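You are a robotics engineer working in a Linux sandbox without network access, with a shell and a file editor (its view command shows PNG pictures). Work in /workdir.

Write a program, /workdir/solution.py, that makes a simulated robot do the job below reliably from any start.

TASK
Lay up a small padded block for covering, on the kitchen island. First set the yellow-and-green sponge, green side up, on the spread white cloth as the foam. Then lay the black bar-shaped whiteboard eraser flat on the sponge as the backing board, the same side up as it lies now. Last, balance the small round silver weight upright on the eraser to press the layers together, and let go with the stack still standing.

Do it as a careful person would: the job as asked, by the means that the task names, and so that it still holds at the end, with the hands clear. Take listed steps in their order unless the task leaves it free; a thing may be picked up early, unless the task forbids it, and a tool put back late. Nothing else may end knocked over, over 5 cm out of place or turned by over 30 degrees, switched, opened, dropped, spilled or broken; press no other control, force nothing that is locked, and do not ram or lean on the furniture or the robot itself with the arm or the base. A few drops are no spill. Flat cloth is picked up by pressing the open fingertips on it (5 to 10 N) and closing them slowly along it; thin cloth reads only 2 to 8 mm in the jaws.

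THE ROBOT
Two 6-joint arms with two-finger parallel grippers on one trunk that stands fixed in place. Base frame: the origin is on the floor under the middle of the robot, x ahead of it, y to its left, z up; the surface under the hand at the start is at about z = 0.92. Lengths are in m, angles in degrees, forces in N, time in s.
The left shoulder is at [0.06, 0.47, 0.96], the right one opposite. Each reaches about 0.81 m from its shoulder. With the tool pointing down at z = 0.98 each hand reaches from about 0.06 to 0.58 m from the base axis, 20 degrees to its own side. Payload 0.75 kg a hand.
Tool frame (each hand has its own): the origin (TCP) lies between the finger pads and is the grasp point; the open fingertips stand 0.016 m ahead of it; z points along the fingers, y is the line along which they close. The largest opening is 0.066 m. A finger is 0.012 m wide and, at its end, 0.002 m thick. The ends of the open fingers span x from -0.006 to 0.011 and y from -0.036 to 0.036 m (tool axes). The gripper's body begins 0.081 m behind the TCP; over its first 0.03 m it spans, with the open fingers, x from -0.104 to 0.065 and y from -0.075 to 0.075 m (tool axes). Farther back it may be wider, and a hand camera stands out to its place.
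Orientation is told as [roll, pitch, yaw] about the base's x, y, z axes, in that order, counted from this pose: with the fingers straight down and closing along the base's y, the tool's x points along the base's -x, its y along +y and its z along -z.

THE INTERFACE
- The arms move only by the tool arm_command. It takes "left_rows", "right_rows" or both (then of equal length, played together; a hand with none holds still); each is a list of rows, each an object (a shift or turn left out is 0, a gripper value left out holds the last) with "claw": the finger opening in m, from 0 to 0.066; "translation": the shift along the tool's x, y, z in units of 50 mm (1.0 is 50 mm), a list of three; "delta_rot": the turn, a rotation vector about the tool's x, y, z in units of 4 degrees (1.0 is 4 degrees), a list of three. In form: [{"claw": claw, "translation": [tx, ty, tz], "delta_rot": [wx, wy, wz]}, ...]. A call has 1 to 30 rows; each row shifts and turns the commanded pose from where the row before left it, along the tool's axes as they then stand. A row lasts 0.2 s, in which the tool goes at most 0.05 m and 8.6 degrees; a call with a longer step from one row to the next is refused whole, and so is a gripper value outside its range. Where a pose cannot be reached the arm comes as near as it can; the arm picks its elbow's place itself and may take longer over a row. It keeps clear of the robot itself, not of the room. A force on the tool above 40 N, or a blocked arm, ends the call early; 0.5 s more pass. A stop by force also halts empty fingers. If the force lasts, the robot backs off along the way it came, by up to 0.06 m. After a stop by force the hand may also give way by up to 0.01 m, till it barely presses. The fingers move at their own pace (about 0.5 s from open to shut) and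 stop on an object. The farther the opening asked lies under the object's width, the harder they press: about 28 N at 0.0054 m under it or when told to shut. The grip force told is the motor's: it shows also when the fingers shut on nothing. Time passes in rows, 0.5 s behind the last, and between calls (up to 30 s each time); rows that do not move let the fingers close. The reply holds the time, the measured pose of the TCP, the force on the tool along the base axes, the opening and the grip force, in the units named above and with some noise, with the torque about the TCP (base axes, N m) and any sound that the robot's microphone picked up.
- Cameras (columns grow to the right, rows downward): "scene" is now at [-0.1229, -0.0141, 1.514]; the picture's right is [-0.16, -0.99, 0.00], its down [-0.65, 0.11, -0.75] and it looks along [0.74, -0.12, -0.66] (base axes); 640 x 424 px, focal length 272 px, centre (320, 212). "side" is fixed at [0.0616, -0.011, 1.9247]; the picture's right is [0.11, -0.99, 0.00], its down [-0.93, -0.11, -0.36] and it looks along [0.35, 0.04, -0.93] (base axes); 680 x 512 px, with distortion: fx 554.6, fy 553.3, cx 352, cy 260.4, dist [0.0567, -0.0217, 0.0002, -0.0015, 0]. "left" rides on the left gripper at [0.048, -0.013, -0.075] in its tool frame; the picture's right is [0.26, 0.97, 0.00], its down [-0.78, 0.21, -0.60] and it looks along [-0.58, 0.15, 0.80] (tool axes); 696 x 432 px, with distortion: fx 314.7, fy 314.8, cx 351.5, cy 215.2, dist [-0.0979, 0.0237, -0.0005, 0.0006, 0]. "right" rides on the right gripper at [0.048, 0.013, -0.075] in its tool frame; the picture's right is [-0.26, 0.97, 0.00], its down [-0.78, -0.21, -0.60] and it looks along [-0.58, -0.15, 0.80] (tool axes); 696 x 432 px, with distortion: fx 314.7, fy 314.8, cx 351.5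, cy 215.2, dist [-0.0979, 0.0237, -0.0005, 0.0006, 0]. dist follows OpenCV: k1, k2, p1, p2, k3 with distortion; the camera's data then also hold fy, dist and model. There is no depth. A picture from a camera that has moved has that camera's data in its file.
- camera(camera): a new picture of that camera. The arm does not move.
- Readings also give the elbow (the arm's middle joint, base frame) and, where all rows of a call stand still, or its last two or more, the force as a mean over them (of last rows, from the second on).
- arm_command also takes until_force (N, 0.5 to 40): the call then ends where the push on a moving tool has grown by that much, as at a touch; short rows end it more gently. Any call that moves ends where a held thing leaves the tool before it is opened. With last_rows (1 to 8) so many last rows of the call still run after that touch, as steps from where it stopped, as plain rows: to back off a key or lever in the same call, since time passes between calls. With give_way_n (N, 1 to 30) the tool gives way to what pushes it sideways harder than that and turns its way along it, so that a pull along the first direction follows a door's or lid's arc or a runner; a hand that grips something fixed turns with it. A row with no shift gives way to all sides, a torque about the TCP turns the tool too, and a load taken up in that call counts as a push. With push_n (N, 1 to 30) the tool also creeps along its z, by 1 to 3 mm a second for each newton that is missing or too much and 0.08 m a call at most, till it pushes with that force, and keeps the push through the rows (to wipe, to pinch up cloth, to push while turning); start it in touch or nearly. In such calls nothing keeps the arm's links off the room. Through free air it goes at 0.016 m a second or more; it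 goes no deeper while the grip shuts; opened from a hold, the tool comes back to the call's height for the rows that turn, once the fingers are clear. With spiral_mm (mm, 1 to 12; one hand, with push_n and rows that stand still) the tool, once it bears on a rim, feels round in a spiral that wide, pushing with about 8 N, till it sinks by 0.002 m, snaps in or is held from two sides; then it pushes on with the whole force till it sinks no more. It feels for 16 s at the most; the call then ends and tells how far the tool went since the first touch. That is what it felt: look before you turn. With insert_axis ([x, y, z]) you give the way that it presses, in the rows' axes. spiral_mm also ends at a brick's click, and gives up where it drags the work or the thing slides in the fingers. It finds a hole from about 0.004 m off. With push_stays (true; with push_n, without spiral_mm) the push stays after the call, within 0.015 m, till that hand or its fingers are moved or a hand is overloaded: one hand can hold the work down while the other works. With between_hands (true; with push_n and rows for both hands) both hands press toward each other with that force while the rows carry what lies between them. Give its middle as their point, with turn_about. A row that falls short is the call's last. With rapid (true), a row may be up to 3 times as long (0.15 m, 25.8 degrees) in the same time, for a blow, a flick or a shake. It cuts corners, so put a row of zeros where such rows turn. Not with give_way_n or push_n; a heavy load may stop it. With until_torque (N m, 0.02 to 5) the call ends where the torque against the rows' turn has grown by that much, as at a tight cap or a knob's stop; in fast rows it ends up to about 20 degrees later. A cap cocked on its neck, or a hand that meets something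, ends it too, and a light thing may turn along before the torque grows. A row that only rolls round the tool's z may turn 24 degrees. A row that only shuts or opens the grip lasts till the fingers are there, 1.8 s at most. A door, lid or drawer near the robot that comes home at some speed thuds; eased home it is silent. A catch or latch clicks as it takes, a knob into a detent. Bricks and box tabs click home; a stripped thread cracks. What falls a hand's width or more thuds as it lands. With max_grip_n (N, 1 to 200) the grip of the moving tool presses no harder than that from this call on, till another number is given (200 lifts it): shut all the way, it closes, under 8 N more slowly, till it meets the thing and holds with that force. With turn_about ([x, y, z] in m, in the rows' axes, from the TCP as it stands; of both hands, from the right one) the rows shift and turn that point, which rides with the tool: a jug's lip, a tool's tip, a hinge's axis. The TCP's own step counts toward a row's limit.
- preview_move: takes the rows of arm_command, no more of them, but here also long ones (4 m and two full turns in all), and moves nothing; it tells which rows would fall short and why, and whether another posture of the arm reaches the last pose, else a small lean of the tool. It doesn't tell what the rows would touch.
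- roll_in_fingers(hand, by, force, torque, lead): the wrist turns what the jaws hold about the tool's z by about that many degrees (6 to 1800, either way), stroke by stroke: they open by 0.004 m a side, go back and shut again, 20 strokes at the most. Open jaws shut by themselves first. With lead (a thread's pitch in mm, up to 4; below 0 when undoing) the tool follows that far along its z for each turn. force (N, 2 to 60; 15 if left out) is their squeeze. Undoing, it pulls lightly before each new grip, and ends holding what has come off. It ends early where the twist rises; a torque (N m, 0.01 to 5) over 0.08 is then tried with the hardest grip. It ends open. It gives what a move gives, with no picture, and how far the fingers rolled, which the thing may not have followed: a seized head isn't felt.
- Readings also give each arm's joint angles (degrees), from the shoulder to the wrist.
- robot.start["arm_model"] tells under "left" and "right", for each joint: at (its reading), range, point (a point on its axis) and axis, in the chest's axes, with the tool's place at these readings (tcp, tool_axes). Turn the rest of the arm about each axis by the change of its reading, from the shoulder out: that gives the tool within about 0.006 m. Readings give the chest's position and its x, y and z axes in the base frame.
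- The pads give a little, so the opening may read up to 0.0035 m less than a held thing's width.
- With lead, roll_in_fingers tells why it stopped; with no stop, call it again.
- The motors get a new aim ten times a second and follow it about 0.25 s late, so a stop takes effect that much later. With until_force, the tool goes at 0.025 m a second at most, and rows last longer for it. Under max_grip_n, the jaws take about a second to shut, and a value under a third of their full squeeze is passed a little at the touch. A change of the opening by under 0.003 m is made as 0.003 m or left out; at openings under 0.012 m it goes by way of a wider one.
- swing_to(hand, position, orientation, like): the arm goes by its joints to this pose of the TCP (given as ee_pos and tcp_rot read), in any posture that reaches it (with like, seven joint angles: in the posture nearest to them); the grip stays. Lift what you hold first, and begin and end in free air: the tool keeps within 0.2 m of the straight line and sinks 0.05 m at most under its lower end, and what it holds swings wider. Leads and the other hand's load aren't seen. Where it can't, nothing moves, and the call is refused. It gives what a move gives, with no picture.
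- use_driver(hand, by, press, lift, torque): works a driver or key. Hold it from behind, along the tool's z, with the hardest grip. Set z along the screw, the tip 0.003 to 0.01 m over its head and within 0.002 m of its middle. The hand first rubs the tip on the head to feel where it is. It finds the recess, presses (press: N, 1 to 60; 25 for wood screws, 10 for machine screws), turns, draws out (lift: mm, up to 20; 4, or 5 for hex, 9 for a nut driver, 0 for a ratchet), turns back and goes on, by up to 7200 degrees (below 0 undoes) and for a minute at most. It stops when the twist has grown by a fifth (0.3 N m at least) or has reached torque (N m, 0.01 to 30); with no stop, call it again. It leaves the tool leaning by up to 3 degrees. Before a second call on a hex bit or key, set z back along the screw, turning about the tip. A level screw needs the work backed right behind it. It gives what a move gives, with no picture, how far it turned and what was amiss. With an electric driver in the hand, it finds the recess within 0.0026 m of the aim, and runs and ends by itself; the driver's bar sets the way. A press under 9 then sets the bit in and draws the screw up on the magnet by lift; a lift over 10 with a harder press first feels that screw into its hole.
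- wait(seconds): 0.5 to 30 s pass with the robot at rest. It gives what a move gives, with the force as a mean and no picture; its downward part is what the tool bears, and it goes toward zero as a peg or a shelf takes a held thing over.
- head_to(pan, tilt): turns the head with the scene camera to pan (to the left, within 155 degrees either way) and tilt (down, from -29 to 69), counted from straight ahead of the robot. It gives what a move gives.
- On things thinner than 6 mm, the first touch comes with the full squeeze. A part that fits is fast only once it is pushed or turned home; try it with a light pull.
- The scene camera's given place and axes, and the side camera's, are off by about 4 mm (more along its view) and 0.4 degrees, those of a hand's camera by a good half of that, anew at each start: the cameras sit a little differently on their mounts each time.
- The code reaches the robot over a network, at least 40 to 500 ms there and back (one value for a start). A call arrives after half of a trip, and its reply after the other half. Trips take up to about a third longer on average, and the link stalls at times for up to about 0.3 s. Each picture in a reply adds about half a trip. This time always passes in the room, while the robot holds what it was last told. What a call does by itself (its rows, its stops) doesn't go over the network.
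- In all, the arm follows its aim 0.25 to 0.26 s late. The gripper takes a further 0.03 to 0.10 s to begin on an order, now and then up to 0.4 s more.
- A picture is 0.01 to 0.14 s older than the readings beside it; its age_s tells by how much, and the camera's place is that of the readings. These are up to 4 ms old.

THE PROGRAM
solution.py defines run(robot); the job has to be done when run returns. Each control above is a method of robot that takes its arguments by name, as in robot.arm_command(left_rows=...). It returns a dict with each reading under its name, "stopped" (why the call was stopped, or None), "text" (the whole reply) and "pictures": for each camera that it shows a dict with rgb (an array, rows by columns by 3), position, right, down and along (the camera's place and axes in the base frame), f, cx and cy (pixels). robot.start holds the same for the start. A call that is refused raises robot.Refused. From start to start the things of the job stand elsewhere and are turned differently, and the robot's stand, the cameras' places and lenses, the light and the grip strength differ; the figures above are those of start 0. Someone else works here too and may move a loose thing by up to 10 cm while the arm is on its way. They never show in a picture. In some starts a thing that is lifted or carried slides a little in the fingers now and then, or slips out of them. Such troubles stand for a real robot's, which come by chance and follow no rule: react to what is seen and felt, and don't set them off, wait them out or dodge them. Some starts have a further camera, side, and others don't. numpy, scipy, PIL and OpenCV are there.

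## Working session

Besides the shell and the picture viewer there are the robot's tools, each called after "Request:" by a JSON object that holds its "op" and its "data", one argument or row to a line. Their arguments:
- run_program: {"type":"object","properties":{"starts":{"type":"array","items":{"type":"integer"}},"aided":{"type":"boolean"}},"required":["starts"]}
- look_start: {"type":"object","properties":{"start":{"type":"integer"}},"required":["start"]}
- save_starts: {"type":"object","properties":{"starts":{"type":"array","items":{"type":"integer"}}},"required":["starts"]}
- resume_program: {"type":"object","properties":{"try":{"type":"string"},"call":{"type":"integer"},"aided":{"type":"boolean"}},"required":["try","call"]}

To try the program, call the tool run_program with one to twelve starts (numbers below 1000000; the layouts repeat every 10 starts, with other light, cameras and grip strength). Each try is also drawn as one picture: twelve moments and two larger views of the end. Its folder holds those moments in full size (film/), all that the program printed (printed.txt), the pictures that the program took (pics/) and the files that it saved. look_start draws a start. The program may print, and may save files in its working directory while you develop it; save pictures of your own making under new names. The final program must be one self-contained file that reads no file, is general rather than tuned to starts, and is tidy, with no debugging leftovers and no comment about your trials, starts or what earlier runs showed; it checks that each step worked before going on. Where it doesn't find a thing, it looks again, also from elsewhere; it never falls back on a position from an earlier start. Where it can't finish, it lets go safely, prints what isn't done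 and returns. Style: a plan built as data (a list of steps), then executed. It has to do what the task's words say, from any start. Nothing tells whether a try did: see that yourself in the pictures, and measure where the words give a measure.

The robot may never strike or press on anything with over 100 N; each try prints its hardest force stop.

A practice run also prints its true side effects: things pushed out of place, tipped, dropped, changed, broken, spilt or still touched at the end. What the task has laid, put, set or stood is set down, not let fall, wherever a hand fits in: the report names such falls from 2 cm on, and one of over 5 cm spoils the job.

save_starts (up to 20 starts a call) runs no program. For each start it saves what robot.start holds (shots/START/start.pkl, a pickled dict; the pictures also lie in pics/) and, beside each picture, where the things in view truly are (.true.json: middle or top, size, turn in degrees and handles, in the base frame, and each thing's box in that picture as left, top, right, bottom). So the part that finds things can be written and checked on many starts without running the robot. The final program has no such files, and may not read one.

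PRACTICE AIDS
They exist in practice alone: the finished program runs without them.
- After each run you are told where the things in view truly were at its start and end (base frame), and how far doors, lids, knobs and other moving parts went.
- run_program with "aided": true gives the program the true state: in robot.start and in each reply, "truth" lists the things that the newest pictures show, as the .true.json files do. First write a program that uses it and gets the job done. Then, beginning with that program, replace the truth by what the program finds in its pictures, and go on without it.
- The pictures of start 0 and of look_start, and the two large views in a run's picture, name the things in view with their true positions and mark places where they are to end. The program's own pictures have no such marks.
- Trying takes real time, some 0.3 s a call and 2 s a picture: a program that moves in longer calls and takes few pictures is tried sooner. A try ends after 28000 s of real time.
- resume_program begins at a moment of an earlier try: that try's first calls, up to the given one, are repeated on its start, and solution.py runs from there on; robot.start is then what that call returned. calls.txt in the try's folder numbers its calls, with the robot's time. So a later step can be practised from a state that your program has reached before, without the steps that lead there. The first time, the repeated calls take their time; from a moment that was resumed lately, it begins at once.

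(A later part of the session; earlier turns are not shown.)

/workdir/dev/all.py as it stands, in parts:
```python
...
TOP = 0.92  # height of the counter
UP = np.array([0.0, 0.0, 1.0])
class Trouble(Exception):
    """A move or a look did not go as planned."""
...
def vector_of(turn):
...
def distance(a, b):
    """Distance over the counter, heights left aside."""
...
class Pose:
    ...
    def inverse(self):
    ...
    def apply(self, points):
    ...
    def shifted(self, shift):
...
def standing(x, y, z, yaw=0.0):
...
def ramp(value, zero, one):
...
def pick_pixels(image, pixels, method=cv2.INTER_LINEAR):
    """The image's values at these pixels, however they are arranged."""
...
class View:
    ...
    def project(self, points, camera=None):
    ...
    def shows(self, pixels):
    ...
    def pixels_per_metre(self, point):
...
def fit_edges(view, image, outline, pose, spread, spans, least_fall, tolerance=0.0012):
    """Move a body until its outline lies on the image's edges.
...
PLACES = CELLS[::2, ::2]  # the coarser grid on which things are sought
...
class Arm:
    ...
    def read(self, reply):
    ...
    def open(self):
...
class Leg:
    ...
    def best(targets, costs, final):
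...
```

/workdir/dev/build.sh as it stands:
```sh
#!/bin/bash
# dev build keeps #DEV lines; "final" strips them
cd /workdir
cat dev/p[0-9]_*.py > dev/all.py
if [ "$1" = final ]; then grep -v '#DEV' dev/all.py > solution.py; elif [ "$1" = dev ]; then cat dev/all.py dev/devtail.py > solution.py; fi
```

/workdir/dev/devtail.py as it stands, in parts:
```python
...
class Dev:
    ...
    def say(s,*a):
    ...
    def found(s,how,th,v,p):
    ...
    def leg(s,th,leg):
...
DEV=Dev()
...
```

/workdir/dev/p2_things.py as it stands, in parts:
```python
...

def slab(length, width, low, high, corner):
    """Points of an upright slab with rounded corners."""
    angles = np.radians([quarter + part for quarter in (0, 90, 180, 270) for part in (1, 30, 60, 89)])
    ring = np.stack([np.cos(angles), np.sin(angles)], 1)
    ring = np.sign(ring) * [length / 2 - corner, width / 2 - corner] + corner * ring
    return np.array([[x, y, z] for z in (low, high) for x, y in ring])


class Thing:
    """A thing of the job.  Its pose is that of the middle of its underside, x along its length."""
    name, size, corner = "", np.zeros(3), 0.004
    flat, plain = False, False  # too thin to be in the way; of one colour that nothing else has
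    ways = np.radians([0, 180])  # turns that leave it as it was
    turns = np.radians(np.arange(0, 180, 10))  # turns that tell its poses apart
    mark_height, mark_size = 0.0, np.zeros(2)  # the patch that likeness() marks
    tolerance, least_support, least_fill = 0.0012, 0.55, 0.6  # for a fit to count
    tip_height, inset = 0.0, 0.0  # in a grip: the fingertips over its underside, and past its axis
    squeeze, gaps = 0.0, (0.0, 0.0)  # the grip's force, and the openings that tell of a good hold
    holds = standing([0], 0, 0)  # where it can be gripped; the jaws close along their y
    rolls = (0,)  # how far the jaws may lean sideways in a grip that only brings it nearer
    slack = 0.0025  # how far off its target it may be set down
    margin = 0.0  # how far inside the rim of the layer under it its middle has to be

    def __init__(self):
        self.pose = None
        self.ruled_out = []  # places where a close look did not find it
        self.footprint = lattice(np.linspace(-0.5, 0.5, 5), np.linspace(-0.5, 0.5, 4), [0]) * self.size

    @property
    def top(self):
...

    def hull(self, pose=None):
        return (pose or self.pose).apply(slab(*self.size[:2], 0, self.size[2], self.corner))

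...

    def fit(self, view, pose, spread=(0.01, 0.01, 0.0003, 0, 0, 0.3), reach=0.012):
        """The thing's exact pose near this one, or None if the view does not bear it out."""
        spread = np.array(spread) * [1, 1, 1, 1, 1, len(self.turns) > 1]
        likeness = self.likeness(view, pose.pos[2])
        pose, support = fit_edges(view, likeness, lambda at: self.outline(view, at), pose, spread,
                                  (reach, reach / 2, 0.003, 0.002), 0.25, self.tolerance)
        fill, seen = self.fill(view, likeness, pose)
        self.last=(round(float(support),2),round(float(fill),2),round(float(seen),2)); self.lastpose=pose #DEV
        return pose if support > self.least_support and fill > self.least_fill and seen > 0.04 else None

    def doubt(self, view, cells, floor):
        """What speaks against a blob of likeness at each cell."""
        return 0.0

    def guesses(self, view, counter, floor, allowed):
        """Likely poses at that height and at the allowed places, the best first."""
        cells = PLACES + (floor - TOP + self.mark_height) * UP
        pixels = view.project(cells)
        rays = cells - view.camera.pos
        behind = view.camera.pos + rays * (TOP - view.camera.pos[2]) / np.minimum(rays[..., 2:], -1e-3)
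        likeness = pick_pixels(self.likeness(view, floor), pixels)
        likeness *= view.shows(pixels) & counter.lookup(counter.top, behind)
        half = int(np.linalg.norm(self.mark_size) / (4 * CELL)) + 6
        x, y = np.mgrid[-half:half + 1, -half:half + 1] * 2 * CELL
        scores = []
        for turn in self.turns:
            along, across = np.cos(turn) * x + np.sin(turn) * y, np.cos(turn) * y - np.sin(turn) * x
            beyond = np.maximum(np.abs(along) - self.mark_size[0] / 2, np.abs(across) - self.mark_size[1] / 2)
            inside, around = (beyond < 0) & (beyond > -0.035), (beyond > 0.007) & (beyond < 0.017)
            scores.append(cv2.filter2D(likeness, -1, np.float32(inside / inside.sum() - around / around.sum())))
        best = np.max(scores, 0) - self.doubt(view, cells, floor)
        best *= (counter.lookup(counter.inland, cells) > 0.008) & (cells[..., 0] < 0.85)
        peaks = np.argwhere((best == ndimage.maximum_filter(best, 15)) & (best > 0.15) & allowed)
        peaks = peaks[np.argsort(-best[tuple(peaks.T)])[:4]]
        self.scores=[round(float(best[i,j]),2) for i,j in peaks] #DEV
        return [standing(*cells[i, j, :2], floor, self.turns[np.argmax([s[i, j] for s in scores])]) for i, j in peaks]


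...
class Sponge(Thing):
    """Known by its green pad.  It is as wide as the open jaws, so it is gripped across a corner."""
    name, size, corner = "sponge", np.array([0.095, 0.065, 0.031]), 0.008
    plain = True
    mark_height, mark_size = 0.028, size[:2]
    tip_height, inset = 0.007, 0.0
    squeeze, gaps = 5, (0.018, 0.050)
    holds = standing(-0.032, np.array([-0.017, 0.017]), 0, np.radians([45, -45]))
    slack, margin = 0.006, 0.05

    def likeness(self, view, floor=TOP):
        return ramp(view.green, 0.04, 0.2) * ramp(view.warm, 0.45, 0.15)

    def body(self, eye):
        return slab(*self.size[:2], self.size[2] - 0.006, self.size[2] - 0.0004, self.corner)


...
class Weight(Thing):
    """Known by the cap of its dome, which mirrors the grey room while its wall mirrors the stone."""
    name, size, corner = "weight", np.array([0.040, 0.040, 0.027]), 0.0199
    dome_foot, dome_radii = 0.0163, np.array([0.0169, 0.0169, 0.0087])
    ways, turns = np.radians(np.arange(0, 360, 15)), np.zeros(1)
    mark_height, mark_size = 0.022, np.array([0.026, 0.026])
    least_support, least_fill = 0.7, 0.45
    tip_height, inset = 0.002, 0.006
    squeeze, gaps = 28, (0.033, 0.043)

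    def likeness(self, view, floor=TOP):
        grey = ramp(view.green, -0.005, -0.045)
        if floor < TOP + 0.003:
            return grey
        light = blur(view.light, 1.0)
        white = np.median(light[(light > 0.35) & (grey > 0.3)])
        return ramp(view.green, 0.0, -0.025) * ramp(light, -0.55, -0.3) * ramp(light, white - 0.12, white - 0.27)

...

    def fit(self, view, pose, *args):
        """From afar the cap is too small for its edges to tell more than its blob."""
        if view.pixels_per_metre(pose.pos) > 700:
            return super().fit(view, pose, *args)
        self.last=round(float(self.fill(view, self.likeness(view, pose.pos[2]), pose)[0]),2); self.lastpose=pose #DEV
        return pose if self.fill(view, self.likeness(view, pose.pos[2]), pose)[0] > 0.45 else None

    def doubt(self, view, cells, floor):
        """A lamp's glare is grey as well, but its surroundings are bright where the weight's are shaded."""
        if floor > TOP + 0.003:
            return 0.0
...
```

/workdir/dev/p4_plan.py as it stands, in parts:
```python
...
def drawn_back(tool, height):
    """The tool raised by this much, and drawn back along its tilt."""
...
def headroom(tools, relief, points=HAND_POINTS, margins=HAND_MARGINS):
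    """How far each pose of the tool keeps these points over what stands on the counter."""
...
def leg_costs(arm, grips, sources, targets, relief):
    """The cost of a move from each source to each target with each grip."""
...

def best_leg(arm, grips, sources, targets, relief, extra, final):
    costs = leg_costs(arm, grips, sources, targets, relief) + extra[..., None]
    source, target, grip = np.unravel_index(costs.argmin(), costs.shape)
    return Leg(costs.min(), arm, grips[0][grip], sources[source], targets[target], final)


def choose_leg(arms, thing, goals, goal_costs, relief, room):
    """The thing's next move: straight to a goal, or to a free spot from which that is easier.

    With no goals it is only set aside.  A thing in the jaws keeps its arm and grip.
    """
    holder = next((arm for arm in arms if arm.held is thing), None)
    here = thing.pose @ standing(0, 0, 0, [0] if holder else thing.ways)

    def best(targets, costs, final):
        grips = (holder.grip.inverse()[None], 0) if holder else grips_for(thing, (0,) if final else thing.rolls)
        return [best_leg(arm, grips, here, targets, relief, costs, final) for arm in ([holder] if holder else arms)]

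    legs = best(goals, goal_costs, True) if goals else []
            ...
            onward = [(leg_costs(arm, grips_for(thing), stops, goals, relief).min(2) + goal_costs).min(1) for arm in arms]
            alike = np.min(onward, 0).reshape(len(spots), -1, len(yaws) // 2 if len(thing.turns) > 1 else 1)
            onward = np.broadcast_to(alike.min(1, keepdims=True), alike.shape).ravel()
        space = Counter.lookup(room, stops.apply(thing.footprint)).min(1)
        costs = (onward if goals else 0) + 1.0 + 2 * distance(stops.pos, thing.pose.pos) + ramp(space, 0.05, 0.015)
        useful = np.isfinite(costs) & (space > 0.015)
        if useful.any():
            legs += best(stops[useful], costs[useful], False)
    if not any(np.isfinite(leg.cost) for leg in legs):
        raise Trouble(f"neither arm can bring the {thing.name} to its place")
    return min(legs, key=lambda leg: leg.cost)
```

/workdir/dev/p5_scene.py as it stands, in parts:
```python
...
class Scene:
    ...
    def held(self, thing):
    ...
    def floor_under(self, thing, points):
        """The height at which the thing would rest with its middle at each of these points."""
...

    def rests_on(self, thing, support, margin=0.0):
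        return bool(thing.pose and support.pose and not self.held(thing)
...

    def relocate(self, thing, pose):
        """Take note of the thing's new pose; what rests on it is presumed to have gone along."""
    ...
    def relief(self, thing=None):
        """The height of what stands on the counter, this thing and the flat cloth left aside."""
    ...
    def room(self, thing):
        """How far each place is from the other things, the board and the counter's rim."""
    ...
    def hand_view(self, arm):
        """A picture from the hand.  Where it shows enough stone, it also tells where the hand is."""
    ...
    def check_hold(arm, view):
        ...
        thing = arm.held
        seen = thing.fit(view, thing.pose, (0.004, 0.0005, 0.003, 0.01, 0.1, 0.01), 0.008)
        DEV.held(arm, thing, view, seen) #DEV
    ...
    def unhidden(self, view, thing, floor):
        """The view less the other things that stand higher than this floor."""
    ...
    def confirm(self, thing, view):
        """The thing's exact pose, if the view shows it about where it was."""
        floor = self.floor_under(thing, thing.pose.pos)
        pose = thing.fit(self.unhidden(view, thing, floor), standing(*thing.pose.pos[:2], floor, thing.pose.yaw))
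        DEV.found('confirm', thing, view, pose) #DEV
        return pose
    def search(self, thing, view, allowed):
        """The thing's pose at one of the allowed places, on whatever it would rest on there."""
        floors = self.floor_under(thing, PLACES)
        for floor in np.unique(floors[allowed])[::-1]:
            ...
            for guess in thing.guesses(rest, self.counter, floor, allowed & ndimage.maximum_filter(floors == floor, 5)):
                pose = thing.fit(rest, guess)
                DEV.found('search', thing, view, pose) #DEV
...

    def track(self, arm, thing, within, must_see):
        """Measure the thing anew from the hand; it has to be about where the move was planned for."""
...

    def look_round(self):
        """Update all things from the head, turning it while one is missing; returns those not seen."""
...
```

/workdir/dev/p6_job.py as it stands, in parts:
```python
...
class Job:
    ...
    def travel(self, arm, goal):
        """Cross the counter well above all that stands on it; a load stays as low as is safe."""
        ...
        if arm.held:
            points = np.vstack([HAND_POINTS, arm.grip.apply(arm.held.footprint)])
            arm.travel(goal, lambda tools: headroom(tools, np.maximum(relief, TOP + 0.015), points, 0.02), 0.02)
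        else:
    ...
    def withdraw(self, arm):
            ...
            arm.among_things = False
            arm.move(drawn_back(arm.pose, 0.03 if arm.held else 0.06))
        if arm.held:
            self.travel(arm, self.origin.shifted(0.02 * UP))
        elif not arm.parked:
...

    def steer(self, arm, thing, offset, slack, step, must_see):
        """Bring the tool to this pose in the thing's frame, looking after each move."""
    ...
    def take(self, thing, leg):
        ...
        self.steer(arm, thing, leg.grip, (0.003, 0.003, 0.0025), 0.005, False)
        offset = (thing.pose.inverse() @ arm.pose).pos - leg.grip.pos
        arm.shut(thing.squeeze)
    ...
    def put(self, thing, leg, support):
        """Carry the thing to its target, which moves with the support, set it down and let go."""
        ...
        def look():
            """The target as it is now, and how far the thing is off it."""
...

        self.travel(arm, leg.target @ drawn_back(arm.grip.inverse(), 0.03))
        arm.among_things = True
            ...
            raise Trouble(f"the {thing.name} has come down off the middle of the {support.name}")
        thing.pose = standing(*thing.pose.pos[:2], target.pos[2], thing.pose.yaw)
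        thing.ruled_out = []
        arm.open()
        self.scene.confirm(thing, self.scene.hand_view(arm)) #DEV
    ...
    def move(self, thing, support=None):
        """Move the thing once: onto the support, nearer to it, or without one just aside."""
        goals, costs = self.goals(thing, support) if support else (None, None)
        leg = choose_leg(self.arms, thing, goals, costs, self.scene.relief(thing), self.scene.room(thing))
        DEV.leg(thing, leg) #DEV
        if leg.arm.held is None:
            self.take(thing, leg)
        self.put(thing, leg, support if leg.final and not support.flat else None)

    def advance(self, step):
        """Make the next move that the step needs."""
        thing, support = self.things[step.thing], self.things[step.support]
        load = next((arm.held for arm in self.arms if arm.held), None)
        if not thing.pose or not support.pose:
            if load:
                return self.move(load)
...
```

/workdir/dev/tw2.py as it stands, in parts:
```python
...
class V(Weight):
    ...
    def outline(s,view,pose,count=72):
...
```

View /workdir/pics/m0.png

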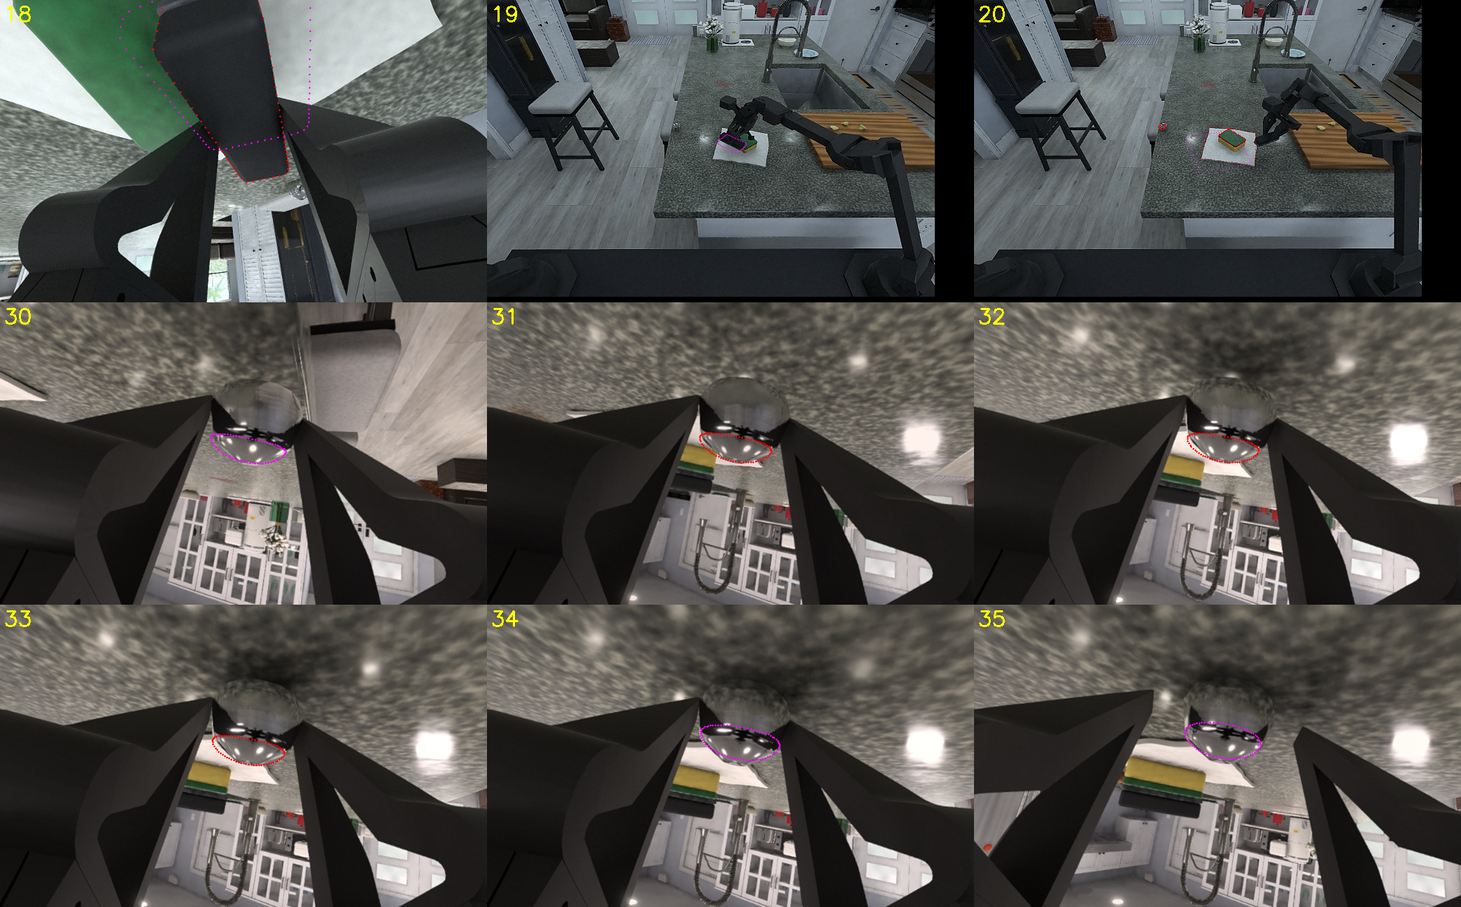

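```bash
cd /workdir; python - <<'E'
def sub(path, old, new):
    s=open(path).read(); assert s.count(old)>=1, (path, old); open(path,'w').write(s.replace(old,new,1))
def cut(path, a, b, new):
    s=open(path).read(); i=s.index(a); j=s.index(b,i); open(path,'w').write(s[:i]+new+s[j:])
p='/workdir/dev/p2_things.py'
cut(p,'    def fit(self, view, pose, spread=','    def doubt(self','''    def fit(self, view, pose, spread=ON_THE_FLAT, reach=0.012):
        """The thing's exact pose near this one, or None if the view does not bear it out."""
        spread = np.array(spread) * [1, 1, 1, 1, 1, len(self.turns) > 1]
        likeness = self.likeness(view, pose.pos[2])
        pose, support = fit_edges(view, likeness, lambda at: self.outline(view, at), pose, spread,
                                  (reach, reach / 2, 0.003, 0.002), 0.25, self.tolerance)
        fill, seen = self.fill(view, likeness, pose)
        self.last=(round(float(support),2),round(float(fill),2),round(float(seen),2)); self.lastpose=pose #DEV
        return pose if support > self.least_support and fill > self.least_fill and seen > 0.04 else None

    def fit_resting(self, view, pose):
        """Fit it as lying flat, or else as lying a little askew on a fold or on the soft sponge."""
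        return self.fit(view, pose) or (self.fit(view, pose, ASKEW) if self.plain else None)

    def lingers(self, view):
        """Whether it may still be where it was, for all that this view shows."""
        fill, seen = self.fill(view, self.likeness(view, self.pose.pos[2]), self.pose)
        DEV.say('   lingers', round(float(fill), 2), seen) #DEV
        return fill > 0.55 * self.least_fill or seen < 0.04

''')
sub(p,'''def slab(''','''# How far a thing may be off the pose that a fit starts from: along its x, y, z, and about them.
ON_THE_FLAT = (0.01, 0.01, 0.0003, 0, 0, 0.3)
ASKEW = (0.01, 0.01, 0.002, 0.05, 0.05, 0.3)
IN_THE_JAWS = (0.004, 0.0005, 0.003, 0.01, 0.1, 0.01)


def slab(''')
sub(p,'''    margin = 0.0 ''','''    sag = 0.0  # how far its free end may come to hang down when it is carried
    margin = 0.0 ''')
sub(p,'slack, margin = 0.006, 0.05','slack, sag, margin = 0.006, 0.03, 0.07')
sub(p,'''    plain = True
    mark_height, mark_size = 0.028, size[:2]
''','''    plain = True
    mark_height, mark_size = 0.028, size[:2]
    tolerance = 0.0016
''')
sub(p,'''        self.ruled_out = []  # places where a close look did not find it
''','''        self.ruled_out = []  # places where it seemed to be from afar, but could not be taken
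        self.setbacks = 0
''')
sub(p,'(best > 0.15) & allowed','(best > self.least_score) & allowed')
sub(p,'(cells[..., 0] < 0.85)','(cells[..., 0] < 0.8)')
sub(p,'''    tip_height, inset = 0.0, 0.0 ''','''    least_score = 0.2  # for a guess to count
    tip_height, inset = 0.0, 0.0 ''')
sub(p,'least_support, least_fill = 0.7, 0.45','least_score, least_support, least_fill = 0.4, 0.64, 0.45')
sub(p,'grey = ramp(view.green, -0.005, -0.045)','grey = ramp(view.green, -0.005, -0.042)')
cut(p,'    def fit(self, view, pose, *args)','    def doubt(self','''    def fit(self, view, pose, *args):
        """From afar the cap is too small for its edges to tell more than its blob."""
        if view.pixels_per_metre(pose.pos) > 700:
            return super().fit(view, pose, *args)
        fill, seen = self.fill(view, self.likeness(view, pose.pos[2]), pose)
        under_it = pick_pixels(view.light, view.project(pose.apply(0.4 * self.footprint))).mean()
        self.last=(round(float(fill),2),round(float(under_it),2)); self.lastpose=pose #DEV
        return pose if fill > 0.52 and seen > 0.5 and under_it > -0.45 else None  # it hides the eraser's black

''')
p='/workdir/dev/p4_plan.py'
sub(p,'''def best_leg(arm, grips, sources, targets, relief, extra, final):
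    costs = leg_costs(arm, grips, sources, targets, relief) + extra[..., None]
''','''def best_leg(arm, grips, sources, targets, relief, extra, final):
    costs = leg_costs(arm, grips, sources, targets, relief) + extra
''')
sub(p,'''        return [best_leg(arm, grips, here, targets, relief, costs, final)''','''        whims = np.random.default_rng(thing.setbacks).random((len(here.pos), 1, len(grips[0].pos)))
        costs = costs[:, None] + whims * np.clip(2 * thing.setbacks - 2, 0, 6)
        return [best_leg(arm, grips, here, targets, relief, costs, final)''')
sub(p,'''A thing in the jaws keeps its arm and grip.
''','''A thing in the jaws keeps its arm and grip.  After
    repeated setbacks the grip is varied.
''')
p='/workdir/dev/p5_scene.py'
sub(p,'thing.fit(view, thing.pose, (0.004, 0.0005, 0.003, 0.01, 0.1, 0.01), 0.008)','thing.fit(view, thing.pose, IN_THE_JAWS, 0.008)')
sub(p,'''        pose = thing.fit(self.unhidden(view, thing, floor), standing(*thing.pose.pos[:2], floor, thing.pose.yaw))
''','''        pose = standing(*thing.pose.pos[:2], floor, thing.pose.yaw)
        pose = thing.fit_resting(self.unhidden(view, thing, floor), pose)
''')
sub(p,'pose = thing.fit(rest, guess)','pose = thing.fit_resting(rest, guess)')
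cut(p,'    def track(self','    def look_round','''    def track(self, arm, thing, within):
        """Look at the thing from the hand; it has to be about where it was.  True if it was measured."""
        view, was = self.hand_view(arm), thing.pose
        seen = self.confirm(thing, view) or self.search(thing, view, distance(PLACES, was.pos) < 0.12)
        if seen is None:
            if not thing.lingers(view):
                thing.rule_out()
                raise Trouble(f"the {thing.name} is not where it was")
            return False
        self.relocate(thing, seen)
        if np.linalg.norm(seen.pos - was.pos) > within or np.cos(seen.yaw - was.yaw) < np.cos(0.3):
            raise Trouble(f"the {thing.name} has been moved")
        return True

''')
sub('/workdir/dev/p2_things.py','''    def hull(self''','''    def rule_out(self):
        """Forget its pose; unless its colour is unmistakable, distrust that place from now on."""
        self.ruled_out += [] if self.plain else [self.pose.pos]
        self.pose = None

    def hull(self''')
p='/workdir/dev/p6_job.py'
sub(p,'''arm.grip.apply(arm.held.footprint)])
            arm.travel(goal, lambda tools: headroom(tools, np.maximum(relief, TOP + 0.015), points, 0.02), 0.02)''','''arm.grip.apply(arm.held.footprint - arm.held.sag * UP)])
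            arm.travel(goal, lambda tools: headroom(tools, np.maximum(relief, TOP + 0.008), points, 0.02), 0.02)''')
sub(p,'self.origin.shifted(0.02 * UP)','self.origin.shifted(arm.held.sag * UP)')
sub(p,'arm.move(drawn_back(arm.pose, 0.03 if arm.held else 0.06))','arm.move(arm.pose.shifted((0.025 + arm.held.sag) * UP) if arm.held else drawn_back(arm.pose, 0.06))')
cut(p,'    def steer(self','        offset = (thing.pose','''    def steer(self, arm, thing, offset, slack, step):
        """Bring the tool to this pose in the thing's frame, looking after each move.  True if a look measured it."""
        measured = False
        for allowed in (1, 1, 1.5, 2):
            arm.move(thing.pose @ offset, step)
            measured |= self.scene.track(arm, thing, 0.015)
            now = thing.pose.inverse() @ arm.pose
            miss = np.append(now.pos - offset.pos, np.linalg.norm(vector_of(now.rot @ offset.rot.T)))
            DEV.miss(arm, miss) #DEV
            if (np.abs(miss) < allowed * np.array([*slack, 0.04])).all():
                return measured
        raise Trouble(f"the {arm.side} hand does not settle at the {thing.name}")

    def take(self, thing, leg):
        """Close in on the thing, grip it and lift it."""
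        arm, thing.pose = leg.arm, leg.source
        self.travel(arm, thing.pose @ drawn_back(leg.grip, 0.065))
        measured = self.scene.track(arm, thing, 0.025)
        arm.among_things = True
        above = drawn_back(leg.grip, thing.size[2] - thing.tip_height + 0.008)
        if not (self.steer(arm, thing, above, (0.005, 0.005, 0.008), 0.008) or measured):
            thing.rule_out()
            raise Trouble(f"the {thing.name} does not show clearly from the hand")
        self.steer(arm, thing, leg.grip, (0.003, 0.003, 0.0025), 0.005)
''')
cut(p,'        self.travel(arm, leg.target @ drawn_back','        thing.pose = standing(*thing.pose.pos[:2], target','''        self.travel(arm, leg.target.shifted((0.028 + thing.sag) * UP) @ arm.grip.inverse())
        arm.among_things = True
        target, miss = look()
        for height, slack in ((0.013, 1), (0.011, 1), (0.009, 1.5)) if support else ():
            arm.move(target.shifted(height * UP) @ arm.grip.inverse())
            target, miss = look()
            if miss < slack * thing.slack:
                break
        for _ in range(2):
            arm.move(target.shifted(-0.003 * UP) @ arm.grip.inverse(), 0.003)
            if thing.pose.pos[2] < target.pos[2] + 0.003:
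                break
        for _ in range(3):
            was, (target, miss) = target, look()
            if support and miss > 3 * thing.slack:
                raise Trouble(f"the {thing.name} has come down off the middle of the {support.name}")
            if distance(target.pos, was.pos) < 0.002:
                break
''')
sub(p,'''        thing.ruled_out = []
        arm.open()''','''        thing.ruled_out, thing.setbacks = [], 0
        arm.open()''')
cut(p,'        leg = choose_leg(self.arms','    def advance','''        leg = choose_leg(self.arms, thing, goals, costs, self.scene.relief(thing), self.scene.room(thing))
        thing.setbacks += 1  # unless the move gets to its end
        if leg is None:
            if not self.scene.held(thing):
                thing.rule_out()
            raise Trouble(f"neither arm can bring the {thing.name} to its place")
        DEV.leg(thing, leg) #DEV
        if leg.arm.held is None:
            self.take(thing, leg)
        self.put(thing, leg, support if leg.final and not support.flat else None)

''')
cut('/workdir/dev/p4_plan.py','    if not any(np.isfinite','\n\n','''    return min((leg for leg in legs if np.isfinite(leg.cost)), key=lambda leg: leg.cost, default=None)''')
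sub('/workdir/dev/p4_plan.py','''from which that is easier.

''','''from which that is easier; None if none.

''')
E
dev/build.sh dev; tail -32 dev/p4_plan.py; python dev/ts.py fresh '021_*[319]' | cut -c1-175; cd dev; python tw2.py | head -1
```

```text
def choose_leg(arms, thing, goals, goal_costs, relief, room):
    """The thing's next move: straight to a goal, or to a free spot from which that is easier; None if none.

    With no goals it is only set aside.  A thing in the jaws keeps its arm and grip.  After
    repeated setbacks the grip is varied.
    """
    holder = next((arm for arm in arms if arm.held is thing), None)
    here = thing.pose @ standing(0, 0, 0, [0] if holder else thing.ways)

    def best(targets, costs, final):
        grips = (holder.grip.inverse()[None], 0) if holder else grips_for(thing, (0,) if final else thing.rolls)
        whims = np.random.default_rng(thing.setbacks).random((len(here.pos), 1, len(grips[0].pos)))
        costs = costs[:, None] + whims * np.clip(2 * thing.setbacks - 2, 0, 6)
        return [best_leg(arm, grips, here, targets, relief, costs, final) for arm in ([holder] if holder else arms)]

    legs = best(goals, goal_costs, True) if goals else []
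    if all(leg.cost > (4.0 if holder else 1.5) for leg in legs):
        spots = SPOTS[(distance(SPOTS, thing.pose.pos) < 0.33) & (Counter.lookup(room, SPOTS) > 0.03)]
        yaws = np.radians(np.arange(0, 360, 20))
        stops = standing(*np.repeat(spots, len(yaws), 0).T, np.tile(yaws, len(spots)))
        if goals:
            onward = [(leg_costs(arm, grips_for(thing), stops, goals, relief).min(2) + goal_costs).min(1) for arm in arms]
            alike = np.min(onward, 0).reshape(len(spots), -1, len(yaws) // 2 if len(thing.turns) > 1 else 1)
            onward = np.broadcast_to(alike.min(1, keepdims=True), alike.shape).ravel()
        space = Counter.lookup(room, stops.apply(thing.footprint)).min(1)
        costs = (onward if goals else 0) + 1.0 + 2 * distance(stops.pos, thing.pose.pos) + ramp(space, 0.05, 0.015)
        useful = np.isfinite(costs) & (space > 0.015)
        if useful.any():
            legs += best(stops[useful], costs[useful], False)
    return min((leg for leg in legs if np.isfinite(leg.cost)), key=lambda leg: leg.cost, default=None)

_start1  | c [11 -8 -1] (0.9, 1.0, 1.0) | s [ 9 -7 -1] (1.0, 1.0, 1.0) | e [ 4 -7  0] (0.92, 0.93, 1.0) | w [ 2 -9  0] (0.93, -0.31)
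_start1  | c [11 -8 -1] (0.89, 1.0, 1.0) | s [ 8 -6  0] (1.0, 1.0, 1.0) | e [ 5 -6  0] (0.99, 0.95, 1.0) | w [ 2 -9  0] (0.95, -0.31)
_start1  | c [12 -8 -1] (0.86, 0.81, 0.77) | s [11 -8 -2] (0.96, 0.97, 1.0) | e [ 4 -6  0] (0.89, 0.92, 1.0) | w [ 2 -9  0] (0.93, -0.32)
_start1  | c [13 -9 -1] (0.84, 0.75, 0.77) | s [12 -6 -2] (0.89, 0.89, 0.48) | e MISSING (0.3, 0.91, 0.91) | w MISSING (0.85, -0.47)
_start1  | c [12 -8 -1] (0.87, 0.73, 0.85) | s [10 -6 -1] (0.8, 0.84, 0.33) | e [ 8 -8 -1] (1.0, 0.96, 1.0) | w [ 2 -9  0] (0.9, -0.32)
_start1  | c [12 -8 -1] (0.81, 0.7, 0.88) | s [ 9 -5 -1] (0.56, 0.64, 0.43) | e [ 8 -8  0] (0.86, 0.78, 1.0) | w MISSING (0.98, -0.46)
_start3  | c [10 -2 -1] (0.94, 1.0, 1.0) | s [16 -8 -1] (1.0, 1.0, 1.0) | e [ 9 -6  0] (0.99, 0.9, 1.0) | w [2 0 0] (0.88, -0.33)
_start3  | c [ 13 -18  -6] (0.57, 0.76, 0.86) | s [10 -3 -1] (0.85, 0.97, 1.0) | e [ 6 -7  0] (1.0, 0.95, 1.0) | w [ 23 -93   5] (0.61, 0.4)
_start3  | c [ 13 -18  -6] (0.57, 0.76, 0.86) | s [11 -3 -1] (0.86, 0.97, 1.0) | e [ 8 -7  0] (0.97, 0.93, 1.0) | w [ 23 -93   5] (0.6, 0.4)
_start3  | c [ 13 -20  -6] (0.57, 0.76, 0.87) | s [10 -5 -1] (0.82, 0.97, 1.0) | e [ 7 -8  0] (0.97, 0.88, 1.0) | w [ 29 -90   5] (0.68, 0.4)
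_start3  | c [ 13 -16  -6] (0.61, 0.77, 0.86) | s [10 -2 -1] (0.82, 0.96, 1.0) | e [ 8 -5  0] (0.94, 0.92, 1.0) | w [-1  0  0] (0.87, -0.34)
_start3  | c [ 13 -17  -6] (0.53, 0.76, 0.87) | s [13 -4  0] (0.81, 0.81, 0.4) | e [ 9 -2  0] (0.96, 0.99, 1.0) | w [-1  0  0] (0.9, -0.33)
_start3  | c [ 12 -15  -6] (0.59, 0.79, 0.89) | s [13 -4  0] (0.92, 0.76, 0.46) | e [ 8 -2  0] (0.97, 0.99, 1.0) | w [1 0 0] (0.96, -0.14)
_start3  | c [ 13 -15  -5] (0.61, 0.79, 0.89) | s [ 6 -3  1] (0.74, 0.63, 0.62) | e [ 9 -2  1] (0.82, 0.78, 1.0) | w MISSING (0.29, -0.05)
_start9  | c [ 6 -4 -1] (0.93, 1.0, 1.0) | s [ 5 -3 -1] (1.0, 1.0, 1.0) | e [ 1 -3  0] (1.0, 0.99, 1.0) | w [-2 -3  0] (0.96, -0.22)
_start9  | c [ 7 -4 -1] (0.85, 0.87, 0.67) | s [ 4 -3 -2] (1.0, 0.99, 1.0) | e [ 0 -3  0] (1.0, 0.99, 1.0) | w [-2 -3  0] (0.95, -0.24)
_start9  | c [ 7 -4 -1] (0.82, 0.68, 0.78) | s [ 3 -1 -1] (0.91, 0.92, 0.25) | e [ 6 -3 -1] (1.0, 0.93, 1.0) | w [-2 -3  0] (0.94, -0.22)
_start9  | c [ 7 -4 -1] (0.85, 0.61, 0.84) | s [ 3 -1 -1] (0.77, 0.68, 0.39) | e [ 6 -2 -1] (0.86, 0.79, 1.0) | w MISSING (0.88, -0.6)
{} dev [0.3 0.8 7.4] sup [50. 69. 89.] fill [33. 56.] false sup [33. 38. 38.]
```

```bash
cd /workdir; cat > dev/ed.py <<'E'
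def sub(path, old, new):
    path='/workdir/dev/'+path; s=open(path).read(); assert s.count(old)>=1, (path, old); open(path,'w').write(s.replace(old,new,1))
def cut(path, a, b, new):
    path='/workdir/dev/'+path; s=open(path).read(); i=s.index(a); j=s.index(b,i); open(path,'w').write(s[:i]+new+s[j:])
E
cd dev; python - <<'E'
from ed import *
p='p2_things.py'
cut(p,'        peaks = peaks[np.argsort','\n\n','''        self.scores=sorted([round(float(best[i,j]),2) for i,j in peaks])[::-1][:4] #DEV
        return [(best[i, j], standing(*cells[i, j, :2], floor, self.turns[np.argmax([s[i, j] for s in scores])]))
                for i, j in peaks]''')
sub(p,'"""Likely poses at that height and at the allowed places, the best first."""','"""Likely poses at that height and at the allowed places, each with its score."""')
cut(p,'        under_it =','    def doubt','''        bright = (pick_pixels(view.light, view.project(pose.apply(0.6 * self.footprint))) > -0.35).mean()
        hides_eraser = pose.pos[2] < TOP + 0.05 or bright > 0.12
        self.last=(round(float(fill),2),round(float(bright),2)); self.lastpose=pose #DEV
        return pose if fill > 0.52 and seen > 0.5 and hides_eraser else None

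''')
cut('p5_scene.py','        floors = self.floor_under(thing, PLACES)','    def track','''        floors, guesses = self.floor_under(thing, PLACES), []
        for floor in np.unique(floors[allowed]):
            rest, there = self.unhidden(view, thing, floor), ndimage.maximum_filter(floors == floor, 5)
            guesses += [(*guess, rest) for guess in thing.guesses(rest, self.counter, floor, allowed & there)]
        for score, guess, rest in sorted(guesses, key=lambda guess: -guess[0])[:5]:
            pose = thing.fit_resting(rest, guess)
            thing.scores = round(float(score), 2) #DEV
            DEV.found('search', thing, view, pose) #DEV
            if pose and abs(self.floor_under(thing, pose.pos) - guess.pos[2]) < 0.008:
                alike = pose @ standing(0, 0, 0, thing.ways)
                return alike[np.cos(alike.yaw - (thing.pose or pose).yaw).argmax()]
        return None

''')
sub('p5_scene.py','for score, guess, rest in','for score, guess, rest in')
E
cd ..; dev/build.sh dev; python dev/ts.py fresh '021_*' '020_*' | cut -c1-175 | grep -n "w \[.*\|MISS" | awk -F'|' '{print $1,$4,$5}' | awk '{k=$0; sub(/^[0-9]+:/,"",k); print k}' | grep -v "w \[ *-\?[0-9] \+-\?[0-9] \+0\]" | head -40
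```

```text
_start5    e MISSING (0.76, 0.51, 1.0)   w [ 68  14 -58] (0.98, 0.5)
_start7    e [8 8 0] (0.86, 0.76, 1.0)   w [-1  8 -1] (0.94, 0.3)
_start0    e [ 41 -15 -32] (0.82, 0.69, 1.0)   w [ 35 -14 -32] (0.98, 0.45)
_start1    e [ 8 -8  0] (0.86, 0.78, 1.0)   w [ 3 -7 -1] (0.98, 0.35)
_start3    e [ 9 -2  1] (0.82, 0.78, 1.0)   w [-5  2  2] (0.88, 0.3)
_start4    e [-5  2  0] (0.94, 0.97, 1.0)   w [-15   9   0] (0.82, 0.25)
_start4    e [-5  1  0] (0.92, 0.97, 1.0)   w [-18   6   0] (0.85, 0.35)
_start4    e [ 77   8 -26] (0.71, 0.8, 0.78)   w [-15   6   0] (0.73, 0.4)
_start4    e [ 60 -26 -52] (0.79, 0.93, 0.99)   w [-15   9   0] (0.72, 0.2)
_start4    e [-3  2 -1] (1.0, 0.99, 1.0)   w [-15   9   0] (0.78, 0.2)
_start4    e [-3  2 -1] (1.0, 0.99, 1.0)   w [-10   2   0] (0.8, 0.55)
_start4    e [-3  2 -1] (1.0, 0.99, 1.0)   w [-10   1   0] (0.76, 0.3)
_start4    e [ 40  -6 -32] (0.75, 0.64, 1.0)   w [ 30  -6 -32] (0.98, 0.5)
_start9    e [ 6 -2 -1] (0.86, 0.79, 1.0)   w [-9 -6 -1] (0.88, 0.25)
```

```bash
cd /workdir; for s in 0 1 3 4 9; do tail -4 runs/021_start$s/dev.txt | grep -v PRINT | cut -c1-50 | tr '\n' ' '; echo; done; cd dev; python - <<'E'
from ed import *
sub('p5_scene.py','''            if pose and abs(self.floor_under(thing, pose.pos) - guess.pos[2]) < 0.008:
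''','''            if pose and self.may_rest(thing, pose):
''')
sub('p5_scene.py','''    def rests_on(self''','''    def may_rest(self, thing, pose):
        """Whether its middle would be borne at this pose, and no part of it be inside another layer."""
        floors = self.floor_under(thing, np.vstack([pose.pos, pose.apply(0.7 * thing.footprint)]))
        return floors[0] > pose.pos[2] - 0.009 and floors.max() < pose.pos[2] + 0.009

    def rests_on(self''')
E
cd ..; dev/build.sh dev
```

```text
   confirm sponge (0.87, 0.98, 0.14) [ 526.2 -139.    confirm eraser (0.98, 0.99, 0.55) [ 530.1 -131.    confirm weight 0.92 [ 531.2 -134.5  982.5] 34 d 
   confirm sponge (0.84, 0.97, 0.17) [588.1 160.6     confirm eraser (0.8, 0.93, 0.44) [589.8 158.8 9    confirm weight 0.98 [588.8 159.  981.5] -14 dt  
   confirm sponge (0.7, 0.96, 0.19) [541.9 -82.5 9    confirm eraser (0.82, 0.99, 0.4) [555.7 -80.2 9    confirm weight 0.89 [552.7 -78.7 982.1] 36 dt [ 
   confirm sponge (0.87, 1.0, 0.15) [ 559.4 -137.1    confirm eraser (1.0, 0.99, 0.51) [ 563.8 -133.7    confirm weight 0.96 [ 562.3 -132.7  981.8] 41 d 
   confirm sponge (0.69, 0.88, 0.14) [576.4 166.9     confirm eraser (0.89, 0.95, 0.43) [586.8 166.      confirm weight 0.91 [585.1 161.4 981.5] -31 dt  
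```

Request:
{"op": "run_program", "data": {
  "starts": [2,3,6,8,9,5],
  "aided": true
}}

```text
start 2: the program ran to its end; ended at 149 s after 85 calls; force stops 0; side effects: none; picture: runs/022_start2/film.png
truly, at the start (base frame, m): sponge middle [0.692, -0.238, 0.936]; dish cloth middle [0.523, -0.082, 0.923], its own corners [[0.41, 0.007, 0.924], [0.431, -0.189, 0.923], [0.629, -0.168, 0.923], [0.607, 0.028, 0.923]], 100% lying open; whiteboard eraser middle [0.41, -0.315, 0.933], turned -113.0 degrees; napkin weight middle [0.685, 0.109, 0.933], turned -160.0 degrees
truly, at the end (base frame, m): sponge middle [0.526, -0.083, 0.941]; dish cloth middle [0.523, -0.082, 0.923], its own corners [[0.41, 0.006, 0.924], [0.432, -0.189, 0.923], [0.63, -0.168, 0.923], [0.607, 0.028, 0.923]], 100% lying open; whiteboard eraser middle [0.528, -0.076, 0.97], turned -128.0 degrees; napkin weight middle [0.533, -0.077, 0.996], turned 164.0 degrees; butcher block board middle [0.607, -0.645, 0.932], turned -90.0 degrees; squeezed lime wedge middle [0.647, -0.64, 0.952], turned 10.0 degrees; squeezed lime wedge middle [0.647, -0.52, 0.952], turned -90.0 degrees; squeezed lime wedge middle [0.677, -0.58, 0.952], turned -40.0 degrees
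Done: the stack stands, and the hands are clear.

start 3: the program ran to its end; ended at 161 s after 104 calls; force stops 0; side effects: none; picture: runs/022_start3/film.png
truly, at the start (base frame, m): sponge middle [0.629, -0.312, 0.936]; dish cloth middle [0.523, -0.082, 0.923], its own corners [[0.41, 0.007, 0.924], [0.431, -0.189, 0.923], [0.629, -0.168, 0.923], [0.607, 0.028, 0.923]], 100% lying open; whiteboard eraser middle [0.503, -0.324, 0.933], turned -147.0 degrees; napkin weight middle [0.526, 0.094, 0.933], turned -55.0 degrees
truly, at the end (base frame, m): sponge middle [0.537, -0.129, 0.941]; dish cloth middle [0.533, -0.13, 0.923], its own corners [[0.439, -0.02, 0.924], [0.422, -0.217, 0.923], [0.62, -0.235, 0.923], [0.637, -0.038, 0.923]], 100% lying open; whiteboard eraser middle [0.542, -0.129, 0.97], turned -163.0 degrees; napkin weight middle [0.545, -0.129, 0.996], turned -97.0 degrees; butcher block board middle [0.633, -0.645, 0.932], turned -90.0 degrees; squeezed lime wedge middle [0.673, -0.64, 0.952], turned 10.0 degrees; squeezed lime wedge middle [0.673, -0.52, 0.952], turned -90.0 degrees
Looking again: the sponge is not where it was
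Done: the stack stands, and the hands are clear.

start 6: the program ran to its end; ended at 173 s after 87 calls; force stops 0; side effects: none; picture: runs/022_start6/film.png
truly, at the start (base frame, m): sponge middle [0.604, -0.29, 0.936]; dish cloth middle [0.523, -0.082, 0.923], its own corners [[0.41, 0.007, 0.924], [0.431, -0.189, 0.923], [0.629, -0.168, 0.923], [0.607, 0.028, 0.923]], 100% lying open; whiteboard eraser middle [0.303, -0.203, 0.933], turned 148.0 degrees; napkin weight middle [0.621, 0.067, 0.933], turned 21.0 degrees; squeezed lime wedge middle [0.551, -0.52, 0.952], turned -90.0 degrees; squeezed lime wedge middle [0.581, -0.58, 0.952], turned -40.0 degrees; butcher block board middle [0.511, -0.645, 0.932], turned -90.0 degrees; squeezed lime wedge middle [0.551, -0.64, 0.952], turned 10.0 degrees
truly, at the end (base frame, m): sponge middle [0.527, -0.084, 0.941]; dish cloth middle [0.523, -0.082, 0.923], its own corners [[0.41, 0.007, 0.924], [0.431, -0.189, 0.923], [0.629, -0.168, 0.923], [0.607, 0.028, 0.923]], 100% lying open; whiteboard eraser middle [0.527, -0.083, 0.97], turned 56.0 degrees; napkin weight middle [0.527, -0.083, 0.996], turned -13.0 degrees; butcher block board middle [0.511, -0.645, 0.932], turned -90.0 degrees; squeezed lime wedge middle [0.551, -0.64, 0.952], turned 10.0 degrees; squeezed lime wedge middle [0.551, -0.52, 0.952], turned -90.0 degrees; squeezed lime wedge middle [0.581, -0.58, 0.952], turned -40.0 degrees
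Done: the stack stands, and the hands are clear.

start 8: the program ran to its end; ended at 160 s after 88 calls; force stops 0; side effects: none; picture: runs/022_start8/film.png
truly, at the start (base frame, m): sponge middle [0.659, -0.318, 0.936]; dish cloth middle [0.523, -0.082, 0.923], its own corners [[0.41, 0.007, 0.924], [0.431, -0.189, 0.923], [0.629, -0.168, 0.923], [0.607, 0.028, 0.923]], 100% lying open; whiteboard eraser middle [0.36, -0.333, 0.933], turned 86.0 degrees; napkin weight middle [0.538, 0.102, 0.933], turned -80.0 degrees; squeezed lime wedge middle [0.666, -0.52, 0.952], turned -90.0 degrees
truly, at the end (base frame, m): sponge middle [0.527, -0.081, 0.941]; dish cloth middle [0.525, -0.081, 0.923], its own corners [[0.412, 0.007, 0.924], [0.433, -0.188, 0.923], [0.631, -0.167, 0.923], [0.609, 0.029, 0.923]], 100% lying open; whiteboard eraser middle [0.534, -0.073, 0.969], turned 55.0 degrees; napkin weight middle [0.534, -0.072, 0.996], turned -113.0 degrees; butcher block board middle [0.626, -0.645, 0.932], turned -90.0 degrees; squeezed lime wedge middle [0.666, -0.64, 0.952], turned 10.0 degrees; squeezed lime wedge middle [0.666, -0.52, 0.952], turned -90.0 degrees
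Done: the stack stands, and the hands are clear.

start 9: the program ran to its end; ended at 127 s after 67 calls; force stops 0; side effects: none; picture: runs/022_start9/film.png
truly, at the start (base frame, m): sponge middle [0.46, -0.014, 0.936]; dish cloth middle [0.573, 0.168, 0.923], its own corners [[0.46, 0.257, 0.924], [0.481, 0.061, 0.923], [0.679, 0.082, 0.923], [0.657, 0.278, 0.923]], 100% lying open; whiteboard eraser middle [0.333, -0.071, 0.933], turned 121.0 degrees; napkin weight middle [0.392, 0.202, 0.933], turned -61.0 degrees; squeezed lime wedge middle [0.481, -0.27, 0.952], turned -90.0 degrees; squeezed lime wedge middle [0.511, -0.33, 0.952], turned -40.0 degrees; butcher block board middle [0.441, -0.395, 0.932], turned -90.0 degrees; squeezed lime wedge middle [0.481, -0.39, 0.952], turned 10.0 degrees
truly, at the end (base frame, m): sponge middle [0.577, 0.166, 0.941]; dish cloth middle [0.573, 0.168, 0.923], its own corners [[0.46, 0.257, 0.924], [0.482, 0.061, 0.923], [0.679, 0.082, 0.923], [0.657, 0.278, 0.923]], 100% lying open; whiteboard eraser middle [0.581, 0.162, 0.97], turned 150.0 degrees; napkin weight middle [0.584, 0.162, 0.996], turned -47.0 degrees; butcher block board middle [0.441, -0.395, 0.932], turned -90.0 degrees; squeezed lime wedge middle [0.481, -0.39, 0.952], turned 10.0 degrees; squeezed lime wedge middle [0.511, -0.33, 0.952], turned -40.0 degrees; squeezed lime wedge middle [0.481, -0.27, 0.952], turned -90.0 degrees
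Done: the stack stands, and the hands are clear.

start 5: the program ran to its end; ended at 509 s after 287 calls; force stops 0; side effects: none; picture: runs/022_start5/film.png
truly, at the start (base frame, m): sponge middle [0.486, -0.102, 0.936]; dish cloth middle [0.523, 0.118, 0.923], its own corners [[0.41, 0.207, 0.924], [0.431, 0.011, 0.923], [0.629, 0.032, 0.923], [0.607, 0.228, 0.923]], 100% lying open; whiteboard eraser middle [0.334, -0.087, 0.933], turned -107.0 degrees; napkin weight middle [0.373, 0.166, 0.933], turned -56.0 degrees; butcher block board middle [0.402, -0.445, 0.932], turned -90.0 degrees; squeezed lime wedge middle [0.442, -0.44, 0.952], turned 10.0 degrees; squeezed lime wedge middle [0.472, -0.38, 0.952], turned -40.0 degrees; squeezed lime wedge middle [0.442, -0.32, 0.952], turned -90.0 degrees
truly, at the end (base frame, m): sponge middle [0.527, 0.116, 0.941]; dish cloth middle [0.531, 0.119, 0.923], its own corners [[0.418, 0.207, 0.924], [0.441, 0.012, 0.924], [0.639, 0.034, 0.923], [0.613, 0.23, 0.923]], 100% lying open; whiteboard eraser middle [0.528, 0.116, 0.97], turned -39.0 degrees; napkin weight middle [0.464, 0.149, 0.938], turned -84.0 degrees; butcher block board middle [0.402, -0.445, 0.932], turned -90.0 degrees; squeezed lime wedge middle [0.442, -0.44, 0.952], turned 10.0 degrees; squeezed lime wedge middle [0.472, -0.38, 0.952], turned -40.0 degrees; squeezed lime wedge middle [0.442, -0.32, 0.952], turned -90.0 degrees
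truly, parts that move: island top drawer slides from 0 (shut) to 450 (open) mm: 0 at the start, 0 to 0 on the way, 0 at the end
Looking again: the weight has slipped out of the fingers
Looking again: the left arm was stopped: stopped in row 3 (left hand): the held thing left the tool; the commanded pose is now the measured one
Looking again: the weight does not show clearly from the hand
Looking again: the weight is nowhere to be seen
Looking again: the weight does not show clearly from the hand
Looking again: neither arm can bring the weight to its place
Looking again: the weight is nowhere to be seen
Looking again: the weight does not show clearly from the hand
Looking again: the weight is nowhere to be seen
Looking again: the weight does not show clearly from the hand
Looking again: neither arm can bring the weight to its place
Looking again: the weight is nowhere to be seen
Looking again: the weight does not show clearly from the hand
Looking again: neither arm can bring the weight to its place
Looking again: the weight is nowhere to be seen
Looking again: the weight does not show clearly from the hand
Looking again: neither arm can bring the weight to its place
Not done: balance the weight upright on the eraser
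```

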